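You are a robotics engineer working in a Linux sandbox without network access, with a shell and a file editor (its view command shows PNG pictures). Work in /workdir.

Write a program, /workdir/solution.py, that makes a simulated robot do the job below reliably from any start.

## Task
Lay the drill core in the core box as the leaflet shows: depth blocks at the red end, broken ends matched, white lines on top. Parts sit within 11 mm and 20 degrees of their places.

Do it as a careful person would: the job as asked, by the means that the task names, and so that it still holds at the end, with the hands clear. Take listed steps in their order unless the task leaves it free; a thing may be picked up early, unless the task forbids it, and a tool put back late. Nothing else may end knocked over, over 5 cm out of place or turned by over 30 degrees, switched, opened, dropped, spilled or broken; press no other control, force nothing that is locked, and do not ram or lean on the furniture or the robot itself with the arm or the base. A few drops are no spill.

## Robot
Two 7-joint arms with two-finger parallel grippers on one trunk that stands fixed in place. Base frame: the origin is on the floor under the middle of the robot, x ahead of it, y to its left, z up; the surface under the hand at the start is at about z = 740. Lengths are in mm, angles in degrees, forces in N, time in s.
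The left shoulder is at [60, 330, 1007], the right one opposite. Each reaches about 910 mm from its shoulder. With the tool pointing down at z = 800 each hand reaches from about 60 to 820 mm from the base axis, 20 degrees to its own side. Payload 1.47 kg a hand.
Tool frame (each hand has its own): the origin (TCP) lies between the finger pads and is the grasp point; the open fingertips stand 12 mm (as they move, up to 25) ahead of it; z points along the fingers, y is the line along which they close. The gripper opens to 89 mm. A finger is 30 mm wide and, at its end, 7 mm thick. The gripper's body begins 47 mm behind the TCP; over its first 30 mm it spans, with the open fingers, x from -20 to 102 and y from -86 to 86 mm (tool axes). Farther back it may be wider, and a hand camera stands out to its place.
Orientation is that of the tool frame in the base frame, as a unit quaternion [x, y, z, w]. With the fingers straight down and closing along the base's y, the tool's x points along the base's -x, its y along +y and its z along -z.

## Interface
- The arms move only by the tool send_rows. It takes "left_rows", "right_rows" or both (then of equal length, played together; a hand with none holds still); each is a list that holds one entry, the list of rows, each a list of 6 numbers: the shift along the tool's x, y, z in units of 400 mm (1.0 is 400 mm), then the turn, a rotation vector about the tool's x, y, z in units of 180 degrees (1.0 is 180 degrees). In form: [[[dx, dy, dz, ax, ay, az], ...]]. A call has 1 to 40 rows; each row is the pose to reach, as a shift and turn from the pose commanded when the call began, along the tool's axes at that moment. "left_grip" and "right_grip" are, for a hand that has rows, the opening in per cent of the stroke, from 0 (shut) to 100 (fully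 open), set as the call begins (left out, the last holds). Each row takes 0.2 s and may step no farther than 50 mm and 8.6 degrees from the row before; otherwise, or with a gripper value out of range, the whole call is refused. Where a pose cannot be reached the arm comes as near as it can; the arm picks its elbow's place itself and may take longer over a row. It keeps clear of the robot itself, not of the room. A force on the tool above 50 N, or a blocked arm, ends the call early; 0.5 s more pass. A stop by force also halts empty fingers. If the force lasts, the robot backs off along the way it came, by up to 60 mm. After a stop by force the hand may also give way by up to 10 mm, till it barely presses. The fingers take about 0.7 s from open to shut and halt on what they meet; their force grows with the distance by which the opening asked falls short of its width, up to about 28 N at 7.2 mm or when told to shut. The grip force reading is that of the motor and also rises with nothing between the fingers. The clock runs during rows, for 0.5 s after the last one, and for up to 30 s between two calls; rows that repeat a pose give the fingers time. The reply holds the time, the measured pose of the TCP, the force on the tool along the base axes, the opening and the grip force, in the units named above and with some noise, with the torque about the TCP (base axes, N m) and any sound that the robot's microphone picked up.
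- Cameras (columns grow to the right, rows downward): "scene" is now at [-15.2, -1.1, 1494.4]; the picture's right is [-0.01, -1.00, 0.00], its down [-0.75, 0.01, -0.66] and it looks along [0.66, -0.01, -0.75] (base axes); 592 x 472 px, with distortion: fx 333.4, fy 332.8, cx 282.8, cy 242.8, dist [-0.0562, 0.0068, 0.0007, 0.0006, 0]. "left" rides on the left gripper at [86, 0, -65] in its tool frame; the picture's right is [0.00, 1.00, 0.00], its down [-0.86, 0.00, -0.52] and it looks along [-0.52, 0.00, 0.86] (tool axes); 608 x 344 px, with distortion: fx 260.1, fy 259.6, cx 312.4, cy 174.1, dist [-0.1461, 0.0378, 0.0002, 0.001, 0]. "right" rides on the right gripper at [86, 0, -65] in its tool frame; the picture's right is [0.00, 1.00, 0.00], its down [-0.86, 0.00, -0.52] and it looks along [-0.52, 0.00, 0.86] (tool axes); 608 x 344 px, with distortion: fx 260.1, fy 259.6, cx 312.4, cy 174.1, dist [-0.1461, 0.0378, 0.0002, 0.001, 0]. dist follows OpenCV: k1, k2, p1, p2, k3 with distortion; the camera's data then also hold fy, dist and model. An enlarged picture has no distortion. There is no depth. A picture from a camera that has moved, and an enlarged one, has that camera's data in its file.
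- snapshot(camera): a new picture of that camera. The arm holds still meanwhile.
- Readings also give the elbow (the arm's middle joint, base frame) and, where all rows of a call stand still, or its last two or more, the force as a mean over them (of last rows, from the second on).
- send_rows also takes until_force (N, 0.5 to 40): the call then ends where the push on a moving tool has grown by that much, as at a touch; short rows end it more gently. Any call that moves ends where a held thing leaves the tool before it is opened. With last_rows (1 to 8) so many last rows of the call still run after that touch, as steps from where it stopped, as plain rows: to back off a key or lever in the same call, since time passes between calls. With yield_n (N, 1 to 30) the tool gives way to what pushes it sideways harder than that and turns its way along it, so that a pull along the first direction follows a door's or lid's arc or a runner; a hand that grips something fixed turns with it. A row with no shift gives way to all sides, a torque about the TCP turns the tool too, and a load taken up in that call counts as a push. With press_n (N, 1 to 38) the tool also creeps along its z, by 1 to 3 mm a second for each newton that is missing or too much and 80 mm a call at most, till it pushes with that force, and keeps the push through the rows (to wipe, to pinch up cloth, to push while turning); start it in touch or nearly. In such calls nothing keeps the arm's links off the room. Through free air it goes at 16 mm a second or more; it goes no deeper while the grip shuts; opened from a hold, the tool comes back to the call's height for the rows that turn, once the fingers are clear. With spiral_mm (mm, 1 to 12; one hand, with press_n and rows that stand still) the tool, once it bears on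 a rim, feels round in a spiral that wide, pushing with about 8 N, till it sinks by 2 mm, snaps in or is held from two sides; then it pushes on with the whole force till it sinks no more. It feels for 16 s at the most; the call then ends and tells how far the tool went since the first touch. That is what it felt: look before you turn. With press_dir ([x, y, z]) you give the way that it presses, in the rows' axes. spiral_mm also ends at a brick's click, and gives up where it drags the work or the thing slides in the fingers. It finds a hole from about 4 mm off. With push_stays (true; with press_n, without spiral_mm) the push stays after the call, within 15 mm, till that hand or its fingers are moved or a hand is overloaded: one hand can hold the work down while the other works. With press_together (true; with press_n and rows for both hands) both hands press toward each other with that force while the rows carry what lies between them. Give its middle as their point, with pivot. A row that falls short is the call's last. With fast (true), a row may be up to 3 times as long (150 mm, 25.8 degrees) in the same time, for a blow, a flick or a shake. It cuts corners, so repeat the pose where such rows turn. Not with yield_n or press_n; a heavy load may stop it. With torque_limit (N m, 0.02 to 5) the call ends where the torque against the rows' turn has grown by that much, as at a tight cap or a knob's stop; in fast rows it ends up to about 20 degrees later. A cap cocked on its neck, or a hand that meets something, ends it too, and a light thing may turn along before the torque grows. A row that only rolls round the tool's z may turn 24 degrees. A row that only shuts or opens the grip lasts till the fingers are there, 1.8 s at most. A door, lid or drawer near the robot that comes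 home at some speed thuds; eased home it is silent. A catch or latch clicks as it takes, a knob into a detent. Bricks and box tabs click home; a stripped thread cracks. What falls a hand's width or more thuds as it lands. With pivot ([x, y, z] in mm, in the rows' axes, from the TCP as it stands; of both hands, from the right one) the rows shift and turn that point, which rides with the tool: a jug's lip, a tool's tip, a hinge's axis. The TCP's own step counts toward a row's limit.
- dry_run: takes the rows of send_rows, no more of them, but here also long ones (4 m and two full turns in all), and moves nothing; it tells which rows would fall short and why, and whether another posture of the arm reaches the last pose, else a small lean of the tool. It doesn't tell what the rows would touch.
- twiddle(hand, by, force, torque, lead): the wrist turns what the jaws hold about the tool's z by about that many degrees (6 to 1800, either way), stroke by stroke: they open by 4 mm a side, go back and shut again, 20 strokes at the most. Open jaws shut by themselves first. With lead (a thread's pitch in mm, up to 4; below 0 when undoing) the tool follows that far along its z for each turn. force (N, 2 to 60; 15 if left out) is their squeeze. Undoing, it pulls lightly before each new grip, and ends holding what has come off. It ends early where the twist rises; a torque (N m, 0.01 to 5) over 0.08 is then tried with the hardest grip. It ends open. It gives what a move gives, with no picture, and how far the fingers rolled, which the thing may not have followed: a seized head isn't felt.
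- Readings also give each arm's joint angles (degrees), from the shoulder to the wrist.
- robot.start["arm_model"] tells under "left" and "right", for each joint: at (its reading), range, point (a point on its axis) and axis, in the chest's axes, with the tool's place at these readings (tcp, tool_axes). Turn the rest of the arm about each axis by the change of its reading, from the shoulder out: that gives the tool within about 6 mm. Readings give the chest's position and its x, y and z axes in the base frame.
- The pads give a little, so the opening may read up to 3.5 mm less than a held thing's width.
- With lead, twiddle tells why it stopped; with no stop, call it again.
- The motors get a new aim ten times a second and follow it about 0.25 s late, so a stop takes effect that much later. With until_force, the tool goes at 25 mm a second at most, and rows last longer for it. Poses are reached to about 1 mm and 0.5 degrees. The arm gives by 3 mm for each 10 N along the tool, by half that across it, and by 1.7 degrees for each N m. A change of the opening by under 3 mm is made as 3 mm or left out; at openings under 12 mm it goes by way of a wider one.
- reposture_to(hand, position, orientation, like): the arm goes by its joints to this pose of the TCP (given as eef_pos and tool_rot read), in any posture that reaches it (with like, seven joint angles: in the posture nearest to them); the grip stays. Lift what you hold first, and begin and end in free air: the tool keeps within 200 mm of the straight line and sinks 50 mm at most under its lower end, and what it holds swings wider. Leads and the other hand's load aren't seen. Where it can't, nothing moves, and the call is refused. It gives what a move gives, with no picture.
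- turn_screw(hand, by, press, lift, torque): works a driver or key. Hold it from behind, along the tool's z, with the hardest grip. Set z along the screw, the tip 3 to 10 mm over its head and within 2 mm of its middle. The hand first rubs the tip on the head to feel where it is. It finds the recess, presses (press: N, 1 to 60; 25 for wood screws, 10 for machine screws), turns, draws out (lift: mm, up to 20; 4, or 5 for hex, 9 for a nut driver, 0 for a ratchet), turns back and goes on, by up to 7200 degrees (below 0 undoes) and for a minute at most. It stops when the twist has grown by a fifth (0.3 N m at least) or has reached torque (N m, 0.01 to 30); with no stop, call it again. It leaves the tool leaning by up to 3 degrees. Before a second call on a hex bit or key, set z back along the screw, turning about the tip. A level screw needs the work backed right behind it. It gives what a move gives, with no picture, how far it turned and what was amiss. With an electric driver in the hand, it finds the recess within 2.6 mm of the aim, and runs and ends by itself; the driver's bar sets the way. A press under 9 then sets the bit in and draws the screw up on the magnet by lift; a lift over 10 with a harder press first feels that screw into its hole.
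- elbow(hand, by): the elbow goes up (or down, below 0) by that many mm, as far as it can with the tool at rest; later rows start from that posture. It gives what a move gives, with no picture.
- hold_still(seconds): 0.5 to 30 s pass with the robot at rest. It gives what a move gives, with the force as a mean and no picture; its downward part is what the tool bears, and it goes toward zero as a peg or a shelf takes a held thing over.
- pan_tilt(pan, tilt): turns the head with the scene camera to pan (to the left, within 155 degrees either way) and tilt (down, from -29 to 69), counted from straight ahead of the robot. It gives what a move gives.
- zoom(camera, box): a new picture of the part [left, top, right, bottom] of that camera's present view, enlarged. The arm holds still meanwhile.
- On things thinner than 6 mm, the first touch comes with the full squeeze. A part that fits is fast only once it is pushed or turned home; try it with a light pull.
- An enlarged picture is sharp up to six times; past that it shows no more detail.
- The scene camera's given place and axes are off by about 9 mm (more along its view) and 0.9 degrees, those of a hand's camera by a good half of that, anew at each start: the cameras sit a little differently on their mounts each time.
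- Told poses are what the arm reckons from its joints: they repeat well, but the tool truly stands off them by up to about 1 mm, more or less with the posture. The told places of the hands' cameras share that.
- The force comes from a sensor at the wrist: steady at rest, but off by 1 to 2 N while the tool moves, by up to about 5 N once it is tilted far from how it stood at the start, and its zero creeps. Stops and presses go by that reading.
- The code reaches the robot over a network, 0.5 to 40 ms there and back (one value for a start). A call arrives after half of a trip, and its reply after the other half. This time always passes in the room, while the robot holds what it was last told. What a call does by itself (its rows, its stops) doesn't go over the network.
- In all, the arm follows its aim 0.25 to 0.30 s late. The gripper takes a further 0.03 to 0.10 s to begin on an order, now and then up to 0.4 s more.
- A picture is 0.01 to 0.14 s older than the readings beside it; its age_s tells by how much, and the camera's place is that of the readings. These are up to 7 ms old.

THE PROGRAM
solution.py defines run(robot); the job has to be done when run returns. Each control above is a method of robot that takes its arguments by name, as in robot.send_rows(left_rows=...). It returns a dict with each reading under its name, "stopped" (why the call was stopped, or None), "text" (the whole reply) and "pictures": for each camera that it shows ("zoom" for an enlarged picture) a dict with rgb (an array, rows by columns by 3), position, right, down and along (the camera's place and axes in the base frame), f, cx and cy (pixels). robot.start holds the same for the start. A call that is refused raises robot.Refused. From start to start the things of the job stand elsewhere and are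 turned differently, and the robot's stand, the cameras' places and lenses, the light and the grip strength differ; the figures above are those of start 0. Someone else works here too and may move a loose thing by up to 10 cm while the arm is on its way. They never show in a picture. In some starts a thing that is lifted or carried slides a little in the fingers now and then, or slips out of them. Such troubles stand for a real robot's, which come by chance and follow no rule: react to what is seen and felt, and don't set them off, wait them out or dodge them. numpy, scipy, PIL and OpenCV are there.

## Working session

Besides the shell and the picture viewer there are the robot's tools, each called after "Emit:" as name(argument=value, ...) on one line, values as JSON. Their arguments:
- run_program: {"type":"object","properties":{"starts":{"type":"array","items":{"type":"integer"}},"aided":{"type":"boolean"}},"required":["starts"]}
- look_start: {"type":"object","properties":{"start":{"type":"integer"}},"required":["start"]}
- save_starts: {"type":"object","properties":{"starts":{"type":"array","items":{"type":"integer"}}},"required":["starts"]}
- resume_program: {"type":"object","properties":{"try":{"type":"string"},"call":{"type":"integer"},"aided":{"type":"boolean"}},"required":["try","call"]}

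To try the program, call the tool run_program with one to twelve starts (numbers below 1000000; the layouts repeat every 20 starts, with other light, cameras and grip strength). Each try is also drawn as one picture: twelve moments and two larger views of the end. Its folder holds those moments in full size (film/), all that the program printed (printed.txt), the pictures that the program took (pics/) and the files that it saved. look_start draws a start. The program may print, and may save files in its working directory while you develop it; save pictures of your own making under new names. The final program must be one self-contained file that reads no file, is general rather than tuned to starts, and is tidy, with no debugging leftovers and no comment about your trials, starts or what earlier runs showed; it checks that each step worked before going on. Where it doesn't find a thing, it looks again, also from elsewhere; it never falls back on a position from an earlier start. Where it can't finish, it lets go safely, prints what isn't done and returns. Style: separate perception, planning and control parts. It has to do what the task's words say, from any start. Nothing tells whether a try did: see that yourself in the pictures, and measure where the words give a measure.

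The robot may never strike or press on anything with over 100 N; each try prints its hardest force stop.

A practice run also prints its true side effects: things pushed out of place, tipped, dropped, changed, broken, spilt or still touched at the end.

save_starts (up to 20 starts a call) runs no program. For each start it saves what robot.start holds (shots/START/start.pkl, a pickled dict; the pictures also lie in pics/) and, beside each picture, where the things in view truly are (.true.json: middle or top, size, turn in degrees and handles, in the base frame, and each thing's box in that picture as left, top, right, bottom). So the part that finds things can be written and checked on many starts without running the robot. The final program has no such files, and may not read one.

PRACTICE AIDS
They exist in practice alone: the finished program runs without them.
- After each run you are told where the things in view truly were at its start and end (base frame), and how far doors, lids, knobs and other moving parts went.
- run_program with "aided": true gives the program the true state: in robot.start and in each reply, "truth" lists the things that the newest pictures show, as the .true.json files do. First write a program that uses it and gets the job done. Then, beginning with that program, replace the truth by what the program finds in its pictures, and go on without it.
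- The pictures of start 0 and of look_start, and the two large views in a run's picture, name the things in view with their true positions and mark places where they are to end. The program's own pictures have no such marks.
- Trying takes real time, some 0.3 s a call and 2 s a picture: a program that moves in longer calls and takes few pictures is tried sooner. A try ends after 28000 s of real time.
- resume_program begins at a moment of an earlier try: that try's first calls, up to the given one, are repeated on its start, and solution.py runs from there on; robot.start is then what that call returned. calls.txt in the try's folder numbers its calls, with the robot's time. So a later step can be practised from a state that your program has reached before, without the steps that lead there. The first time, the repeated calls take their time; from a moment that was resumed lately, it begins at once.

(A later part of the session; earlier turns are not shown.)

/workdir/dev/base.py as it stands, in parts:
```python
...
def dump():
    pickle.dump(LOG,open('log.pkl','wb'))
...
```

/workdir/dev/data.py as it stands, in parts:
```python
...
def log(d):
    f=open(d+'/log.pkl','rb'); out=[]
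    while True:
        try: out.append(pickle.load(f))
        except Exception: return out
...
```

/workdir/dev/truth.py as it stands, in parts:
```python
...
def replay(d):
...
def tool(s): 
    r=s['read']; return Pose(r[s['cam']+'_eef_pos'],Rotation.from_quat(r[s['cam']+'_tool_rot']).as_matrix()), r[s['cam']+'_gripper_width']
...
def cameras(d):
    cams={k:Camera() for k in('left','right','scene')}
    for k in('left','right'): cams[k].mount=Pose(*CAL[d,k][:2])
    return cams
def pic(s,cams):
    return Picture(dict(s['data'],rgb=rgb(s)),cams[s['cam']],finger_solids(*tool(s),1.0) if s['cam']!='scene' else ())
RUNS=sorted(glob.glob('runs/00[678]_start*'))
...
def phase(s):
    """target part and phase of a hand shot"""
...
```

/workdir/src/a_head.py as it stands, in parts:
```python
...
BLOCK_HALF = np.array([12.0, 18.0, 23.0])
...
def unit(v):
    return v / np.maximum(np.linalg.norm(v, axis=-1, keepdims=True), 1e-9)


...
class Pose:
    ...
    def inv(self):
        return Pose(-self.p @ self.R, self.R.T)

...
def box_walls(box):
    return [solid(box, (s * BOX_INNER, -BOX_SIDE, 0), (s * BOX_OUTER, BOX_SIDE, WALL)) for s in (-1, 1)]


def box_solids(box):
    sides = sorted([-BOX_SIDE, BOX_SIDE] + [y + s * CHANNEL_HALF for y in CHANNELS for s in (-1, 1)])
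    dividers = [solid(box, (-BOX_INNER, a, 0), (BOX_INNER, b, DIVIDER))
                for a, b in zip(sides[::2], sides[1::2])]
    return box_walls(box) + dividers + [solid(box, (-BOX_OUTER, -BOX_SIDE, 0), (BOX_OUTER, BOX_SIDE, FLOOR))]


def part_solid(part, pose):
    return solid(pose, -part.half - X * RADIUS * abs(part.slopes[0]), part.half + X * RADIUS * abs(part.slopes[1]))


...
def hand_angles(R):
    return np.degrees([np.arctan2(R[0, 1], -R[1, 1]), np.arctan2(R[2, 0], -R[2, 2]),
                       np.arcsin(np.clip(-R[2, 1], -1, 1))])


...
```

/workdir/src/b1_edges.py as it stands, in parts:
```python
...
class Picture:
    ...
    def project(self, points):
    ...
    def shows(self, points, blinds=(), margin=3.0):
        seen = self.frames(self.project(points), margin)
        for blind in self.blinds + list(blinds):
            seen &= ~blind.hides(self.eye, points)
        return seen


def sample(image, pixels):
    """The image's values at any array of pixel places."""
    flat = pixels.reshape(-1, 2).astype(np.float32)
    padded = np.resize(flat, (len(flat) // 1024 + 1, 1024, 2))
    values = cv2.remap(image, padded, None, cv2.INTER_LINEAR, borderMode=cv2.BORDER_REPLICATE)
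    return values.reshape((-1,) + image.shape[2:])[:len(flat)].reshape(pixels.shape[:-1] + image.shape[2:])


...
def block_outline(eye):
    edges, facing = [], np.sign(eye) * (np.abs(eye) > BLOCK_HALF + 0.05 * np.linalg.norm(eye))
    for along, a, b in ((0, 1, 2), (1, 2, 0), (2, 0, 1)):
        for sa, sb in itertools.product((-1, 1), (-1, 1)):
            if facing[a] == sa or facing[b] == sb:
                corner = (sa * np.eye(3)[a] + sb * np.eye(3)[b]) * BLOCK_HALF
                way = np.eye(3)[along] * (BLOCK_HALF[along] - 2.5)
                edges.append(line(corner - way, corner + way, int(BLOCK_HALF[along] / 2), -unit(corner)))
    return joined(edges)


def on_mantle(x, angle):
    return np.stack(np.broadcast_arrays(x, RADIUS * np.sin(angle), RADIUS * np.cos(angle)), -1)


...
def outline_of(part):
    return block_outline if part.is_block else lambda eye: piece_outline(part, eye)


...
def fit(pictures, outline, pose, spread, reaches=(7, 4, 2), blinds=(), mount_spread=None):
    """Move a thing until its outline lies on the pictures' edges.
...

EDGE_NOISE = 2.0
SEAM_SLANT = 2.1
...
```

View /workdir/v/a.png

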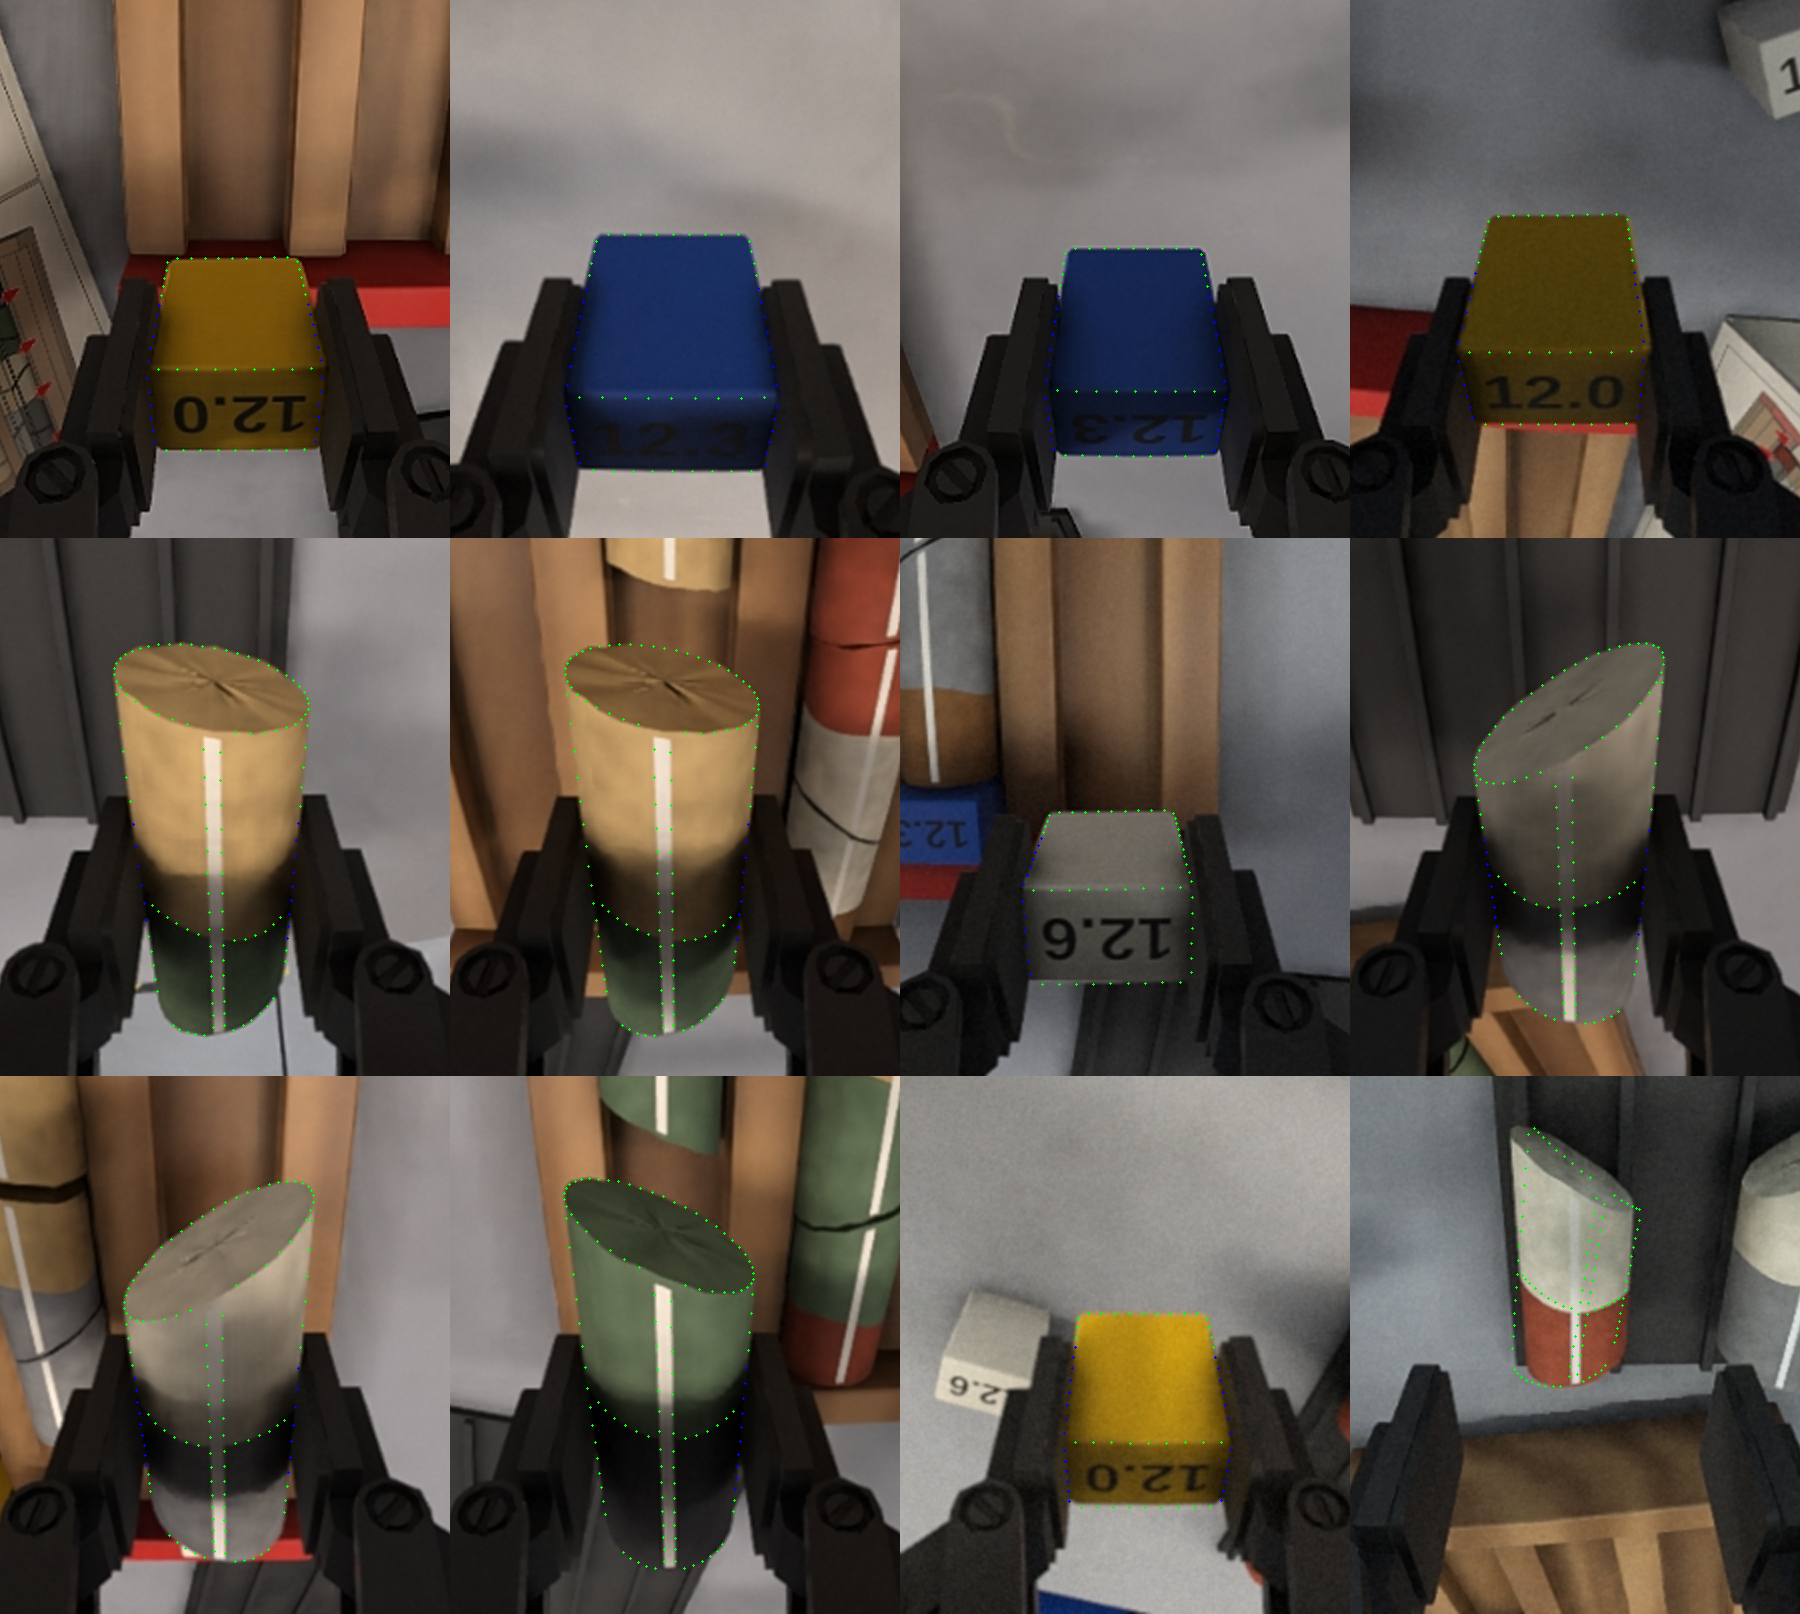

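```bash
cd /workdir && sed -i 's/corner = (sa \* np.eye(3)\[a\] + sb \* np.eye(3)\[b\]) \* BLOCK_HALF$/corner = (sa * np.eye(3)[a] + sb * np.eye(3)[b]) * (BLOCK_HALF - BLOCK_BEVEL)/; s/^EDGE_NOISE = 2.0/EDGE_NOISE = 2.0\nBLOCK_BEVEL = 0.5/' src/b1_edges.py && sed -i "s/finger_solids(\*tool(s),1.0)/finger_solids(tool(s)[0],tool(s)[1]+5,1.5)/" dev/truth.py && cat > dev/t2.py <<'E'
from truth import *
import truth
G=block_outline.__globals__
items=[]
for d in RUNS:
    cams=cameras(d)
    for s in list(replay(d))[11:]:
        p,ph=phase(s)
        if p is None or s['tilt'][p]>1: continue
        if p.is_block: items.append((ph,pic(s,cams),s['poses'][p]))
        elif d.endswith('start1') and ph=='held':
            P=pic(s,cams); T=s['poses'][p]
            f=fit([P],outline_of(p),T,(3,.7,4,8,3,1)); b=fit([P],box_outline,s['box'],(3,3,3,.1,.1,1),blinds=[part_solid(p,T)])
            print(s['n'],s['cam'],p.name,(T.inv@f.pose).p,'box',(s['box'].inv@b.pose).p,round(b.support,2),b.count,'in tool true',tool(s)[0].inv@T.p,'fit',tool(s)[0].inv@f.pose.p,s['data']['age_s'],hand_angles(tool(s)[0].R).round())
for bev in (0,.3,.5,.7,.9):
    G['BLOCK_BEVEL']=bev
    for ph in('held','hover'):
        r=[]
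        for q,P,T in items:
            if q==ph:
                f=fit([P],block_outline,T,(4,1,4,1,3,1) if ph=='held' else (4,4,4,.5,.5,3),(5,3,2)); r.append(np.r_[(f.pose.p-T.p)@unit(T.p-P.eye),f.support])
        print(bev,ph,np.mean(r,0),np.std(r,0))
E
python dev/t2.py
```

```text
66 left brown-tan piece [-1.32  1.56  0.56] box [1.76 4.07 0.39] 0.89 83 in tool true [ 0.74  0.13 18.6 ] fit [-0.58 -1.43 18.03] 0.03 [-89.  -0.  -0.]
68 left brown-tan piece [-0.37  1.87  0.63] box [-0.96  0.83  1.2 ] 0.9 96 in tool true [ 0.06  0.44 18.5 ] fit [-0.31 -1.42 17.87] 0.026 [-89.  -0.  -0.]
81 left tan-red piece [ 0.69 -0.28  0.49] box [0. 0. 0.] 0.0 0 in tool true [-6.27  0.21 20.92] fit [-5.45  0.49 20.69] 0.033 [82. 20.  0.]
84 left tan-red piece [-1.09  1.1   1.09] box [0.01 1.12 0.64] 0.93 91 in tool true [-5.84 -0.17 21.72] fit [-6.48 -1.26 20.31] 0.025 [-89.  20.  -0.]
158 left brown-grey piece [ 0.52 -1.36  0.68] box [0. 0. 0.] 0.0 0 in tool true [-5.86  0.32 21.38] fit [-6.12 -1.04 20.56] 0.043 [-102.   20.    0.]
161 left brown-grey piece [-0.43  0.97  0.51] box [-0.99  0.58  0.25] 0.82 106 in tool true [-6.13 -0.37 21.3 ] fit [-5.54  0.59 20.98] 0.049 [91. 20. -0.]
174 left grey-tan piece [-1.4   1.68  0.47] box [0. 0. 0.] 0.0 0 in tool true [-0.46  0.31 18.2 ] fit [-1.85 -1.38 17.72] 0.047 [-98.   0.  -0.]
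176 left grey-tan piece [-0.5   1.56  1.65] box [-1.    1.65  0.85] 0.78 96 in tool true [-1.32  0.18 19.3 ] fit [-1.83 -1.37 17.65] 0.043 [-89.  -0.  -0.]
189 right tan-green piece [-0.44  0.66  3.94] box [0. 0. 0.] 0.0 0 in tool true [ 0.41 -0.05 19.5 ] fit [ 0.85  0.6  15.56] 0.035 [78. -0.  0.]
191 right tan-green piece [-1.35  0.38  4.86] box [-0.07  0.87  4.41] 0.76 75 in tool true [-0.6   0.41 20.6 ] fit [ 0.73  0.8  15.74] 0.031 [91. -0. -0.]
204 left green-red piece [ 1.39 -0.88  0.75] box [-0.41  0.19 -0.21] 0.83 6 in tool true [-9.48 -0.41 21.69] fit [-7.9   0.47 21.67] 0.036 [82. 28. -0.]
207 left green-red piece [-0.79  1.26  0.05] box [-1.15  1.93 -0.41] 0.84 78 in tool true [-8.2   0.09 21.34] fit [-8.87 -1.18 20.93] 0.051 [-89.  28.  -0.]
234 left red-grey piece [-0.17  0.86  0.09] box [0. 0. 0.] 0.0 0 in tool true [ 0.25 -0.23 17.8 ] fit [ 0.41  0.63 17.7 ] 0.055 [82.  0.  0.]
236 left red-grey piece [0.15 1.05 0.01] box [-0.98  1.64  0.47] 0.74 140 in tool true [ 0.79 -0.04 17.7 ] fit [ 0.64  1.01 17.69] 0.051 [91.  0.  0.]
249 right grey-cream piece [1.17 0.29 4.31] box [-0.45  2.09  2.08] 0.82 18 in tool true [ 1.25  0.65 18.8 ] fit [ 2.41  0.34 14.49] 0.056 [-102.   -0.    0.]
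251 right grey-cream piece [0.64 0.36 4.34] box [1.33 1.3  4.88] 0.62 97 in tool true [ 1.67  0.76 19.  ] fit [ 2.32  0.39 14.67] 0.053 [-89.   0.   0.]
264 left cream-green piece [ 0.61 -0.46  1.03] box [-0.14  0.21 -0.05] 0.99 4 in tool true [-0.01  0.05 19.2 ] fit [ 0.59  0.5  18.17] 0.041 [82. -0.  0.]
267 left cream-green piece [-0.75  1.16  0.35] box [ 0.01  2.49 -0.08] 0.64 99 in tool true [ 0.03 -0.32 18.3 ] fit [-0.72 -1.48 17.95] 0.04 [-89.  -0.   0.]
280 right green-black piece [-0.25  0.83  2.53] box [0. 0. 0.] 0.0 0 in tool true [-1.04 -0.08 19.4 ] fit [-0.78  0.74 16.86] 0.034 [78.  0.  0.]
282 right green-black piece [-0.81  0.47  3.29] box [-0.96  1.24  2.15] 0.64 96 in tool true [-1.7   0.42 20.19] fit [-0.88  0.89 16.91] 0.031 [91.  0. -0.]
0 held [3.02 0.79] [1.15 0.08]
0 hover [2.67 0.85] [0.68 0.06]
0.3 held [1.17 0.8 ] [1.01 0.07]
0.3 hover [0.57 0.88] [0.71 0.07]
0.5 held [-0.09  0.8 ] [0.99 0.07]
0.5 hover [-0.98  0.89] [0.75 0.07]
0.7 held [-1.29  0.78] [1.09 0.07]
0.7 hover [-2.52  0.87] [0.82 0.07]
0.9 held [-2.46  0.76] [1.24 0.09]
0.9 hover [-3.92  0.84] [0.95 0.08]
```

```bash
cd /workdir && sed -i 's/^BLOCK_BEVEL = 0.5/BLOCK_BEVEL = 0.45/' src/b1_edges.py && cat > dev/t2.py <<'E'
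from truth import *
for d in RUNS:
    cams=cameras(d); Z_={'left':[],'right':[]}
    for s in replay(d):
        if s['cam']=='scene': continue
        P=pic(s,cams)
        b=fit([P],box_outline,s['box'],(5,5,6,.1,.1,1),blinds=[part_solid(p,T) for p,T in s['poses'].items()]+box_walls(s['box']))
        if b.count>60:
            Z_[s['cam']].append((s['box'].inv@b.pose).p[2])
            if d.endswith('start1') and s['cam']=='right': print(s['n'],(s['box'].inv@b.pose).p,round(b.support,2),b.count,P.eye,hand_angles(tool(s)[0].R).round(),s['read']['right_wrist_force'],s['read']['right_joint angles'])
    print(d[5:],[(k,np.round(np.percentile(v,[0,50,100]),1).tolist()) for k,v in Z_.items()])
E
python dev/t2.py
```

```text
006_start0 [('left', [-0.8, 0.2, 1.1]), ('right', [-1.2, 0.1, 1.2])]
19 [-0.06 -0.98 -1.36] 0.96 175 [ 647.4   -59.8  1042.18] [90. 31.  0.] [0.1, 0.0, -0.3] [4.0, 27.9, 10.7, 90.7, 30.0, 58.0, -92.2]
21 [-0.54 -1.17 -0.35] 0.96 267 [ 696.28   -1.21 1039.02] [-0. 20.  0.] [-0.1, 0.1, -0.3] [47.6, 28.9, -18.7, 90.1, -2.3, 44.9, 33.9]
23 [-0.16 -1.   -0.5 ] 0.96 220 [ 643.96 -129.69  986.17] [-90.   0.  -0.] [-0.2, 0.1, -0.1] [44.9, 43.5, -30.3, 68.3, 21.2, 73.7, 105.6]
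26 [-2.1  -1.16 -0.53] 0.89 134 [647.08 -22.71 961.36] [90.  0. -0.] [0.0, 0.2, 0.1] [20.7, 34.0, 0.0, 82.8, 0.0, 63.0, -69.1]
53 [-1.75  3.49 -2.02] 0.88 70 [401.27  87.25 916.26] [91. -0. -0.] [-0.1, -0.1, -1.6] [22.1, 11.6, 22.5, 125.8, -6.5, 43.7, -41.9]
58 [-1.74  3.56 -2.04] 0.91 72 [401.47  86.76 918.46] [91. -0. -0.] [-0.1, 0.0, 0.1] [21.8, 11.3, 22.9, 125.7, -6.5, 44.1, -42.0]
99 [-2.2  -1.78  0.66] 0.89 95 [728.38   2.14 958.44] [91. 20. -0.] [0.0, -0.1, -1.8] [16.5, 55.2, 0.9, 54.6, 20.2, 65.6, -81.9]
104 [-2.01 -1.8   0.59] 0.89 118 [729.66   6.25 960.02] [91. 20.  0.] [0.0, 0.0, 0.2] [16.2, 56.5, 2.0, 52.0, 19.1, 67.1, -80.6]
113 [-0.8  -1.68  0.46] 0.9 102 [731.82 -82.77 966.87] [91. 28. -0.] [0.2, 0.1, -1.7] [5.6, 50.5, 5.8, 64.2, 26.1, 63.6, -93.5]
118 [-0.99 -1.98  0.58] 0.87 123 [730.89 -81.27 967.95] [91. 28.  0.] [0.1, 0.0, 0.0] [5.1, 50.5, 6.9, 64.1, 25.2, 63.9, -92.7]
196 [-2.04  0.93  4.47] 0.91 95 [667.01  37.27 934.95] [91. -0.  0.] [0.0, -0.4, 0.0] [172.9, -62.9, -116.9, 64.1, -53.5, 80.8, -43.8]
251 [1.89 1.14 5.13] 0.84 70 [603.01 -57.73 930.26] [-89.   0.   0.] [0.1, -0.2, -1.7] [175.6, -64.7, -109.6, 71.3, -59.7, 81.4, 149.1]
256 [1.86 0.85 4.87] 0.86 102 [600.85 -58.14 934.27] [-90.  -0.  -0.] [0.1, -0.2, 0.0] [175.5, -64.2, -109.6, 71.3, -58.9, 81.6, 149.4]
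282 [-1.01  1.33  2.14] 0.82 71 [605.87 -32.09 930.66] [91.  0. -0.] [0.0, 0.1, -2.1] [147.5, -83.3, -82.0, 91.9, -83.0, 97.5, -30.5]
287 [-0.85  1.1   2.07] 0.84 90 [604.97 -30.69 934.56] [91.  0. -0.] [0.0, -0.2, 0.0] [147.7, -82.2, -82.5, 91.8, -81.8, 97.0, -30.4]
007_start1 [('left', [-0.7, 0.3, 2.3]), ('right', [-2.0, 0.6, 5.1])]
007_start3 [('left', [-0.9, -0.0, 0.5]), ('right', [-0.7, -0.1, 0.7])]
007_start5 [('left', [-1.4, -0.1, 0.9]), ('right', [-1.0, 0.0, 0.6])]
007_start7 [('left', [-0.9, -0.0, 0.9]), ('right', [-1.0, -0.4, 1.1])]
008_start10 [('left', [-1.0, 0.0, 1.6]), ('right', [-1.2, 0.1, 0.5])]
008_start12 [('left', [-0.6, 0.3, 0.8]), ('right', [-1.0, 0.3, 0.5])]
008_start13 [('left', [-1.4, 0.3, 0.8]), ('right', [-0.7, 0.6, 1.5])]
008_start15 [('left', [-0.6, 0.3, 0.9]), ('right', [-1.1, -0.3, 0.2])]
008_start16 [('left', [-1.0, 0.3, 1.0]), ('right', [-1.5, -0.4, 0.0])]
008_start17 [('left', [-1.0, 0.2, 0.6]), ('right', [-0.8, 0.5, 1.1])]
008_start18 [('left', [-0.6, 0.2, 1.0]), ('right', [-1.4, -0.4, 0.6])]
008_start19 [('left', [-0.4, 1.1, 1.8]), ('right', [-1.0, 0.1, 0.9])]
008_start2 [('left', [-1.2, 0.2, 1.2]), ('right', [-0.9, -0.0, 0.7])]
008_start6 [('left', [-0.9, 0.3, 0.9]), ('right', [-1.2, -0.2, 1.7])]
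```

```bash
cd /workdir && cat > dev/t2.py <<'E'
from truth import *
for d in RUNS:
    L=log(d); o=d[5:]
    for side in('left','right'):
        Q=[(n,np.array(r[side+'_joint angles']),r[side+'_eef_pos'],name) for n,(name,kw,r) in enumerate(L) if n>4 and side+'_joint angles' in r]
        q=np.array([x[1] for x in Q]); o+=' %s q1 %s q2 %s q3 %s q7 %s'%(side,*[np.round([q[:,k].min(),q[:,k].max()]) for k in(0,1,2,6)])
        bad=[k for k in range(len(Q)) if abs(q[k,2])>70 or q[k,0]>110]
        if bad:
            for x in Q[max(bad[0]-3,0):bad[0]+2]: o+='\n      %s'%(x,)
            o+='\n'
    print(o)
print([ (n,r['text'][:300]) for n,(name,kw,r) in enumerate(log('runs/007_start1')) if 'posture' in r.get('text','') and n>4][:3])
print(log('runs/007_start1')[5][2].get("left joints allow a turn about the tool's z of"))
E
python dev/t2.py; cat runs/008_start2/out.txt | grep -B2 -A2 touched;  cat runs/008_start17/out.txt | grep -B2 -A2 touched
```

```text
006_start0 left q1 [-56.  51.] q2 [-18.  71.] q3 [-29.  51.] q7 [-112.  142.] right q1 [-149.   41.] q2 [-63.  72.] q3 [-25. 152.] q7 [-127.  161.]
      (146, array([-12.6,  32.8,  58.1, 124.9, -41. ,  44.1,  -4.1]), [400.4, 1.1, 787.3], 'send_rows')
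      (147, array([-12.6,  32.8,  58.1, 124.9, -41. ,  44.1,  -4.1]), [400.3, 1.1, 787.2], 'send_rows')
      (148, array([-21.4,  24.9,  69.2, 123.7, -30.3,  51. , -11. ]), [400.5, 0.8, 855.1], 'send_rows')
      (150, array([-123. ,   55. ,  116.5,  127. ,  -47.4,   87. ,  -48.9]), [399.4, -519.9, 981.4], 'send_rows')
      (151, array([-123. ,   55. ,  116.5,  127.1,  -47.4,   87. ,  -48.8]), [399.4, -519.6, 981.4], 'send_rows')

007_start1 left q1 [-167.   48.] q2 [-67.  74.] q3 [-28. 162.] q7 [-114.  145.]
      (194, array([-58.8, -18.4,  26.7, 131.5,   9.1,  65.1, -97.2]), [397.8, 519.3, 979.4], 'send_rows')
      (195, array([-58.8, -18.4,  26.7, 131.5,   9.1,  65.1, -97.2]), [397.8, 519.3, 979.4], 'send_rows')
      (197, array([-58.8, -18.4,  26.7, 131.5,   9.1,  65.1, -97.1]), [397.9, 519.2, 979.4], 'send_rows')
      (198, array([-106.3,  -50.3,  108.7,  110.5,   24.1,   52.6,   77.5]), [592.0, 295.4, 854.9], 'send_rows')
      (200, array([-109.1,  -53.6,  113. ,  110.7,   27.1,   48.9,   77.5]), [594.8, 296.0, 816.0], 'send_rows')
 right q1 [-19. 176.] q2 [-95.  64.] q3 [-133.   23.] q7 [-111.  151.]
      (179, array([ 51.1, -46. , -62.9, 127.8, -40.5,  80.6, -54.2]), [400.1, -519.8, 981.7], 'send_rows')
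      (180, array([ 51.1, -46. , -62.9, 127.8, -40.5,  80.6, -54.2]), [400.1, -519.9, 981.7], 'send_rows')
      (182, array([ 51.1, -45.9, -62.9, 127.8, -40.5,  80.6, -54.2]), [400.2, -519.7, 981.7], 'send_rows')
      (183, array([ 111.7,  -47.5, -108.2,  106. ,  -50. ,   66.1,  -55.9]), [591.4, -426.2, 851.4], 'send_rows')
      (185, array([ 113.6,  -50.6, -112. ,  107.4,  -53.9,   62.5,  -54.4]), [590.9, -425.2, 811.9], 'send_rows')

007_start3 left q1 [-153.   48.] q2 [-70.  64.] q3 [-23. 153.] q7 [-111.  111.]
      (162, array([-62.2, -18.8,  30. , 131. ,   9.9,  65.8, -97.5]), [398.8, 518.8, 980.9], 'send_rows')
      (163, array([-62.2, -18.8,  30. , 131. ,   9.9,  65.8, -97.5]), [398.8, 518.8, 980.9], 'send_rows')
      (165, array([-62.1, -18.8,  30. , 131. ,   9.9,  65.8, -97.5]), [398.8, 518.8, 980.9], 'send_rows')
      (166, array([-115.1,  -38. ,  113.8,  112. ,   29.5,   57.7,   88.8]), [569.6, 299.3, 851.9], 'send_rows')
      (168, array([-117.8,  -41.5,  117.6,  112.9,   33.4,   53.9,   86.9]), [570.4, 300.4, 815.2], 'send_rows')
 right q1 [-56.  44.] q2 [-17.  70.] q3 [-22.  55.] q7 [-132.  143.]
007_start5 left q1 [-120.   41.] q2 [-19.  65.] q3 [-13. 117.] q7 [-111.  118.]
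      (236, array([ -3.6,  59.4,  61. ,  87.8, -55.4,  66.4,  -3.2]), [536.4, -56.3, 792.3], 'send_rows')
      (237, array([ -3.6,  59.4,  61. ,  87.8, -55.4,  66.4,  -3.2]), [536.6, -56.3, 792.6], 'send_rows')
      (238, array([ -4.5,  53.6,  64.5,  85.7, -49.9,  72.2,  -5.6]), [536.2, -56.9, 860.6], 'send_rows')
      (240, array([-119.6,   60.9,  116.8,  126.5,  -51.3,   91.4,  -45.5]), [399.5, 519.7, 981.9], 'send_rows')
      (241, array([-119.6,   60.9,  116.8,  126.5,  -51.3,   91.4,  -45.5]), [399.6, 519.4, 981.8], 'send_rows')
 right q1 [-24.  49.] q2 [-21.  60.] q3 [-40.  14.] q7 [-130.  115.]
007_start7 left q1 [-54.  44.] q2 [-17.  68.] q3 [-23.  44.] q7 [-127.  108.] right q1 [-37.  76.] q2 [-34.  64.] q3 [-58.  29.] q7 [-114.  152.]
008_start10 left q1 [-142.   42.] q2 [-41.  67.] q3 [-16. 152.] q7 [-111.  130.]
      (239, array([-22.6,  38.2,  55.4, 115. , -42.2,  49.6, -29.5]), [514.4, 86.2, 793.0], 'send_rows')
      (240, array([-22.6,  38.2,  55.4, 115. , -42.2,  49.6, -29.5]), [514.4, 86.2, 793.0], 'send_rows')
      (241, array([-27.8,  31.2,  62.7, 113.4, -33.9,  56.2, -34.5]), [514.2, 86.2, 860.5], 'send_rows')
      (243, array([-131.2,   44.8,  117.9,  129. ,  -39.6,   78.8,  -55.3]), [397.8, 519.7, 979.3], 'send_rows')
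      (244, array([-131.1,   44.7,  117.9,  129. ,  -39.6,   78.8,  -55.3]), [397.9, 519.4, 979.3], 'send_rows')
 right q1 [-25.  44.] q2 [-19.  55.] q3 [-29.  14.] q7 [-127.  128.]
008_start12 left q1 [-74.  44.] q2 [-20.  70.] q3 [-20.  67.] q7 [-134.  136.] right q1 [-20.  59.] q2 [-32.  65.] q3 [-57.   9.] q7 [-130.  113.]
008_start13 left q1 [-164.   49.] q2 [-66.  70.] q3 [-26. 157.] q7 [-125.  116.]
      (73, array([ -0.9,  70.2,  53.2,  55.2, -43.1,  68.5, -53.7]), [697.3, 17.5, 795.7], 'send_rows')
      (74, array([ -0.9,  70.2,  53.2,  55.2, -43.1,  68.5, -53.7]), [697.3, 17.5, 795.7], 'send_rows')
      (75, array([  0.4,  65.4,  54.2,  51.3, -40. ,  75.4, -54.7]), [697.3, 17.6, 863.6], 'send_rows')
      (77, array([-132. ,   42.4,  117.6,  128.5,  -37.5,   77.5,  -57.4]), [400.1, 520.5, 979.2], 'send_rows')
      (78, array([-131.9,   42.4,  117.6,  128.5,  -37.4,   77.5,  -57.4]), [400.3, 520.3, 979.2], 'send_rows')
 right q1 [-148.   45.] q2 [-56.  71.] q3 [-24. 152.] q7 [-128.  155.]
      (153, array([  8.6,  67. ,  49. ,  60. , -40.8,  62.7, -37.2]), [638.4, 86.9, 795.3], 'send_rows')
      (154, array([  8.6,  67.1,  49. ,  60. , -40.8,  62.6, -37.2]), [638.4, 86.9, 794.3], 'send_rows')
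      (155, array([  9.3,  62.1,  50.3,  56.8, -37.7,  69.4, -38.3]), [638.3, 87.1, 862.6], 'send_rows')
      (157, array([-131.9,   43. ,  117.8,  128.7,  -38. ,   77.9,  -56.9]), [399.0, -520.0, 979.5], 'send_rows')
      (158, array([-131.8,   42.9,  117.8,  128.7,  -38. ,   77.9,  -56.8]), [399.5, -519.8, 979.4], 'send_rows')

008_start15 left q1 [-126.   45.] q2 [-16.  80.] q3 [-21. 120.] q7 [-111.  144.]
      (77, array([ -2.1,  68.2,  56.2,  61.4, -53.5,  74.2, -40.9]), [673.5, 32.3, 792.4], 'send_rows')
      (78, array([ -2.1,  68.2,  56.2,  61.4, -53.5,  74.2, -40.9]), [673.5, 32.4, 792.3], 'send_rows')
      (79, array([ -1.1,  63. ,  57.4,  58. , -49.7,  80.6, -42.9]), [673.3, 32.5, 861.1], 'send_rows')
      (81, array([-126. ,   50.3,  116.1,  127.5,  -43.8,   83.1,  -51.9]), [400.1, 520.7, 979.2], 'send_rows')
      (82, array([-126.1,   50.3,  116.1,  127.5,  -43.8,   83.1,  -52. ]), [400.0, 520.8, 979.1], 'send_rows')
 right q1 [-22.  45.] q2 [-23.  62.] q3 [-44.  21.] q7 [-124.  138.]
008_start16 left q1 [-120.   45.] q2 [-20.  67.] q3 [-22. 116.] q7 [-111.  124.]
      (190, array([-25. ,  66.8,  41.2,  64.9, -17.2,  40.1, -50.5]), [813.1, 280.1, 789.7], 'send_rows')
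      (191, array([-25.2,  66.7,  41.3,  65.5, -17.2,  39.3, -50.6]), [813.4, 279.7, 789.8], 'send_rows')
      (192, array([-26. ,  60.4,  42.8,  65.2, -15.4,  45.1, -49.2]), [813.2, 279.6, 858.3], 'send_rows')
      (194, array([-54.2,  39.9,  70.8, 119.8, -12.6,  39.9, -71.4]), [557.0, 150.3, 868.2], 'send_rows')
      (196, array([-52.4,  41.6,  68.1, 120.7, -13.7,  36.9, -71.4]), [557.5, 149.9, 848.0], 'send_rows')
 right q1 [-20.  46.] q2 [-19.  67.] q3 [-26.  16.] q7 [-134.  118.]
008_start17 left q1 [-141.  117.] q2 [-44.  70.] q3 [-67. 152.] q7 [-111.  128.]
      (39, array([12. , 54.8, -9.2, 76.8,  6. , 19.6,  5.9]), [822.1, 268.3, 790.4], 'send_rows')
      (40, array([12. , 54.7, -9.2, 76.9,  6. , 19.5,  5.9]), [822.0, 268.3, 790.5], 'send_rows')
      (41, array([12.4, 47.9, -9.9, 77. ,  5.3, 26.3,  5.9]), [822.2, 268.5, 859.1], 'send_rows')
      (43, array([114.3,   3.5, -63.6, 140.4, -48.6,  27.7,  94.1]), [387.4, -2.0, 859.5], 'send_rows')
      (45, array([112. ,   9.4, -62.2, 141.8, -46.4,  20.9,  94.7]), [385.5, -1.0, 836.1], 'send_rows')
 right q1 [-37.  43.] q2 [-17.  75.] q3 [-19.  60.] q7 [-127.  137.]
008_start18 left q1 [-132.   46.] q2 [-44.  75.] q3 [-28. 124.] q7 [-111.  152.]
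      (88, array([ -6.6,  75. ,  58.5,  51.6, -39.9,  66.2, -61.2]), [727.7, 46.2, 795.9], 'send_rows')
      (89, array([ -6.6,  75. ,  58.5,  51.6, -39.9,  66.2, -61.2]), [727.7, 46.2, 795.9], 'send_rows')
      (90, array([ -5.4,  69.8,  59.4,  48.1, -36.9,  72.9, -61.1]), [727.6, 46.2, 864.3], 'send_rows')
      (92, array([-131.5,   43.8,  117.6,  128.8,  -38.8,   78.1,  -56.4]), [398.7, 520.9, 978.5], 'send_rows')
      (93, array([-131.4,   43.8,  117.5,  128.8,  -38.8,   78.1,  -56.4]), [399.1, 520.8, 978.4], 'send_rows')
 right q1 [-19.  50.] q2 [-22.  62.] q3 [-44.  36.] q7 [-123.  144.]
008_start19 left q1 [-173.   46.] q2 [-70.  61.] q3 [-23. 151.] q7 [-134.  110.]
      (119, array([-50.5, -16.8,  19.2, 131.1,   6.3,  65.1, -94.6]), [399.3, 520.4, 979.5], 'send_rows')
      (120, array([-50.5, -16.8,  19.2, 131.1,   6.3,  65.1, -94.6]), [399.3, 520.3, 979.6], 'send_rows')
      (122, array([-50.4, -16.8,  19.2, 131.1,   6.3,  65.1, -94.6]), [399.3, 520.3, 979.5], 'send_rows')
      (123, array([-62.3, -50.9,  94.6, 119.9,  56.6,  68.5,  95.9]), [400.0, -6.5, 855.3], 'send_rows')
      (125, array([-64.7, -53.8,  99.7, 121.1,  61.5,  64.9,  93.6]), [401.4, -5.9, 815.9], 'send_rows')
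 right q1 [-22.  57.] q2 [-33.  64.] q3 [-58.  21.] q7 [-130.  122.]
008_start2 left q1 [-119.   39.] q2 [-18.  74.] q3 [-17. 118.] q7 [-110.  159.]
      (186, array([ -4.7,  47.3,  43.8,  92.1, -37.7,  56.4, 143.7]), [585.4, 33.8, 791.9], 'send_rows')
      (187, array([ -4.7,  47.3,  43.8,  92.1, -37.7,  56.4, 143.7]), [585.4, 33.8, 791.9], 'send_rows')
      (188, array([ -5.8,  41.2,  46.4,  90.1, -32.4,  63. , 140.8]), [585.3, 33.7, 859.6], 'send_rows')
      (190, array([-117.7,   63.2,  116.5,  126. ,  -53. ,   93.2,  -44.6]), [401.1, 520.2, 979.2], 'send_rows')
      (191, array([-117.8,   63.2,  116.5,  126. ,  -53. ,   93.3,  -44.6]), [401.1, 520.2, 979.3], 'send_rows')
 right q1 [-23.  43.] q2 [-25.  59.] q3 [-48.  23.] q7 [-117.  137.]
008_start6 left q1 [-26.  46.] q2 [-17.  64.] q3 [-26.  29.] q7 [-111.  106.] right q1 [-22.  67.] q2 [-29.  79.] q3 [-55.  35.] q7 [-111.  144.]
[]
None
   down False [0.4 0.1 1.8] [0.2, 1.0, -0.8] 35.2 36.8 42.8 laid [0.7 1.4 0.6] [0. 0. 0.] 0
blue block right RELAY angles [-2. 10. -0.] cost 10 call 120
   touched on the way down [-0.73308605 -0.62455938  8.17508351] stopped in row 7 (right hand): the force on the tool changed by as much as was asked; the commanded pose now lies on the row's line, as far along as the tool got
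blue block right RELAY angles [-2. 10. -0.] cost 10 call 126
   down False [ 0.3 -0.3  0.4] [-0.4, -0.3, 0.4] 24.0 24.0 32.0 laid [0.1 2.  0. ] [0. 0. 0.] 0
yellow block left RELAY angles [ 2. 30. -0.] cost 37 call 29
   touched on the way down [-0.1323502  -0.50525477  8.94936491] stopped in row 7 (left hand): the force on the tool changed by as much as was asked; the commanded pose now lies on the row's line, as far along as the tool got
yellow block left RELAY angles [ 2. 30. -0.] cost 37 call 35
   down False [ 0.1 -1.1  0.3] [-0.1, -0.1, 0.5] 23.9 23.9 32.0 laid [ 1. -0.  0.] [0. 0. 0.] 0
```

```bash
cd /workdir && cat > dev/t_col.py <<'E'
from truth import *
import collections
C=collections.defaultdict(list)
def feat(c): 
    l=np.log(c+8.); return np.stack([l[...,0]-l[...,1],l[...,1]-l[...,2],l.mean(-1)],-1)
rng=np.random.default_rng(0)
for d in RUNS:
    cams=cameras(d); S=list(replay(d)); B=S[0]['box']
    ring=np.array([(x,y,0) for x in np.linspace(-170,170,20) for y in(-130,-160,-190,-220)])
    cast={}
    for k in cams:
        v=[]
        for s in [s for s in S if s['cam']==k][:4]:
            P=pic(s,cams); pts=B@ring; ok=P.shows(pts,box_solids(B)); v+=list(feat(sample(P.rgb,P.project(pts[ok]))))
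        cast[k]=np.median(v,0)
    print(d[5:],[cast[k] for k in cast])
    for s in S[::2]+[S[-1]]:
        P=pic(s,cams); sol={p:part_solid(p,T) for p,T in s['poses'].items()}; cs=cast[s['cam']]*[1,1,0]
        if s['key']=='scene': continue
        tg,ph=phase(s)
        def add(name,pts,blinds):
            ok=P.shows(pts,blinds)
            if ok.any(): C[name]+=list(feat(sample(P.rgb,P.project(pts[ok])))-cs)
        for p,T in s['poses'].items():
            if p not in s['seen'] or s['tilt'][p]>1 or np.linalg.norm(T.p-P.eye)>(330 if s['cam']!='scene' else 2000) or (p is tg and ph=='held'): continue
            if s['cam']=='scene' : continue
            others=[o for q,o in sol.items() if q is not p]+box_solids(B)
            eye=T.inv@P.eye
            if p.is_block:
                add(p.colours[0]+' top',T@np.array([[9,12,23],[-9,12,23],[9,-12,23],[-9,-12,23.]]),others)
                for a in(0,1):
                    if abs(eye[a])>60:
                        q=rng.uniform(-.6,.6,(2,3)); q[:,a]=np.sign(eye[a]); add(p.colours[0]+' side',T@(q*BLOCK_HALF),others)
            else:
                to=np.arctan2(eye[1],eye[2]); a=to+np.array([-.6,.6]); a=a[abs(a)>.3]
                for c,sg in zip(p.colours,(-1,1)): add(c,T@on_mantle(p.seam[0]/2+sg*p.half[0]/2,a),others)
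        if s['cam']!='scene':
            add('table',B@ring[rng.choice(80,6)],list(sol.values())+box_solids(B))
            add('wood',B@np.c_[rng.uniform(-150,150,4),rng.choice([-93,-31,31,93],4),np.full(4,26.)],list(sol.values()))
            add('floor',B@np.c_[rng.uniform(-150,150,4),rng.choice([-62,0,62],4),np.full(4,12.)],list(sol.values())+box_solids(B)[:-1])
            add('paint',B@np.c_[np.full(3,-174),rng.uniform(-90,90,3),np.full(3,50.)],list(sol.values()))
for k,v in C.items():
    v=np.array(v); m=np.median(v,0); print('%-12s'%k,len(v),m,'sd',1.48*np.median(abs(v-m),0),'5-95',np.percentile(v,5,0),np.percentile(v,95,0))
pickle.dump(dict(C),open('dev/col.pkl','wb'))
im=np.full((900,1800,3),255,np.uint8)
cols={'red':(0,0,255),'brown':(20,80,140),'tan':(0,200,230),'cream':(200,150,255),'grey':(130,130,130),'green':(0,160,0),'black':(0,0,0),'table':(255,200,0),'wood':(160,0,160),'floor':(160,0,160),'paint':(80,0,120),'yellow top':(0,255,255),'yellow side':(0,255,255),'blue top':(255,0,0),'blue side':(255,0,0),'white top':(0,255,0),'white side':(120,255,120)}
for k,v in C.items():
    for a,b,l in np.array(v)[rng.choice(len(v),400)]:
        cv2.circle(im,(int(350+a*330),int(650-b*300)),1,cols[k],-1); cv2.circle(im,(int(1200+b*300),int(880-(l-3)*330)),1,cols[k],-1)
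cv2.imwrite('v/a.png',im)
E
python dev/t_col.py
```

```text
006_start0 [array([0.03, 0.01, 4.86], dtype=float32), array([0.04, 0.01, 5.01], dtype=float32), array([-0.05, -0.04,  4.94], dtype=float32)]
007_start1 [array([-0.02, -0.03,  4.91], dtype=float32), array([0.04, 0.  , 5.09], dtype=float32), array([-0.03, -0.02,  5.06], dtype=float32)]
007_start3 [array([0.  , 0.01, 5.16], dtype=float32), array([-0.04, -0.02,  5.11], dtype=float32), array([0.01, 0.02, 5.14], dtype=float32)]
007_start5 [array([0.03, 0.01, 5.14], dtype=float32), array([0.04, 0.  , 5.19], dtype=float32), array([0.07, 0.02, 5.19], dtype=float32)]
007_start7 [array([-0.02, -0.04,  5.11], dtype=float32), array([-0.01, -0.05,  5.01], dtype=float32), array([ 0.01, -0.01,  5.06], dtype=float32)]
008_start10 [array([0.02, 0.02, 4.92], dtype=float32), array([0.04, 0.02, 4.93], dtype=float32), array([-0.  ,  0.  ,  5.01], dtype=float32)]
008_start12 [array([-0.07, -0.08,  5.08], dtype=float32), array([-0.  , -0.03,  5.02], dtype=float32), array([ 0.04, -0.02,  5.01], dtype=float32)]
008_start13 [array([-0.  ,  0.03,  4.99], dtype=float32), array([-0.02,  0.03,  4.95], dtype=float32), array([0.01, 0.04, 4.99], dtype=float32)]
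008_start15 [array([-0.  , -0.03,  4.94], dtype=float32), array([-0.01, -0.05,  4.96], dtype=float32), array([ 0.07, -0.02,  5.06], dtype=float32)]
008_start16 [array([-0.06, -0.07,  5.08], dtype=float32), array([-0.03, -0.05,  5.12], dtype=float32), array([-0.02, -0.05,  5.06], dtype=float32)]
008_start17 [array([ 0.  , -0.01,  5.03], dtype=float32), array([-0.03, -0.02,  5.05], dtype=float32), array([0.01, 0.01, 5.1 ], dtype=float32)]
008_start18 [array([0.06, 0.05, 4.83], dtype=float32), array([0.07, 0.05, 4.92], dtype=float32), array([-0.01, -0.01,  5.  ], dtype=float32)]
008_start19 [array([-0.06, -0.03,  4.9 ], dtype=float32), array([-0.  , -0.  ,  4.92], dtype=float32), array([-0.03, -0.01,  5.05], dtype=float32)]
008_start2 [array([ 0.02, -0.06,  5.02], dtype=float32), array([ 0.  , -0.04,  5.  ], dtype=float32), array([-0.03, -0.08,  4.99], dtype=float32)]
008_start6 [array([0.04, 0.06, 5.03], dtype=float32), array([0.06, 0.02, 5.04], dtype=float32), array([0.05, 0.05, 5.04], dtype=float32)]
table        1178 [ 0.   -0.    4.99] sd [0.01 0.01 0.14] 5-95 [-0.02 -0.02  4.69] [0.02 0.02 5.2 ]
wood         729 [0.27 0.36 4.76] sd [0.03 0.05 0.18] 5-95 [0.22 0.27 4.37] [0.32 0.42 5.06]
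floor        445 [0.28 0.33 4.61] sd [0.04 0.06 0.18] 5-95 [0.22 0.24 4.29] [0.34 0.43 4.9 ]
paint        459 [1.08 0.13 4.43] sd [0.1  0.02 0.19] 5-95 [0.93 0.1  4.04] [1.25 0.17 4.68]
brown        443 [0.36 0.45 4.16] sd [0.02 0.04 0.41] 5-95 [0.32 0.36 3.27] [0.4  0.5  4.58]
tan          569 [0.2  0.42 4.76] sd [0.02 0.03 0.36] 5-95 [0.17 0.38 3.91] [0.26 0.46 5.13]
red          500 [0.68 0.31 4.13] sd [0.03 0.03 0.44] 5-95 [0.61 0.24 3.27] [0.74 0.36 4.59]
cream        542 [0.06 0.15 5.02] sd [0.01 0.02 0.39] 5-95 [0.04 0.13 4.15] [0.11 0.21 5.42]
grey         541 [0.02 0.04 4.66] sd [0.01 0.02 0.26] 5-95 [-0.    0.01  3.9 ] [0.05 0.07 4.96]
green        457 [-0.14  0.28  4.34] sd [0.02 0.02 0.34] 5-95 [-0.18  0.22  3.54] [-0.11  0.32  4.73]
black        76 [0.02 0.02 3.8 ] sd [0.02 0.03 0.25] 5-95 [-0.02 -0.02  3.37] [0.05 0.06 4.18]
yellow top   458 [0.22 1.21 4.76] sd [0.02 0.15 0.2 ] 5-95 [0.19 0.97 4.38] [0.26 1.46 5.06]
yellow side  184 [0.32 1.15 3.69] sd [0.03 0.24 0.33] 5-95 [0.25 0.6  3.12] [0.38 1.53 4.23]
blue side    170 [-0.37 -0.6   3.88] sd [0.18 0.1  0.27] 5-95 [-0.55 -0.69  3.11] [ 0.18 -0.27  4.22]
white top    286 [0.03 0.08 5.31] sd [0.01 0.01 0.18] 5-95 [0.02 0.06 4.93] [0.09 0.1  5.51]
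white side   169 [0.03 0.08 4.7 ] sd [0.02 0.02 0.26] 5-95 [0.   0.03 4.26] [0.09 0.14 5.07]
blue top     373 [-0.38 -0.54  4.59] sd [0.07 0.05 0.23] 5-95 [-0.49 -0.63  4.19] [-0.18 -0.46  4.87]
```

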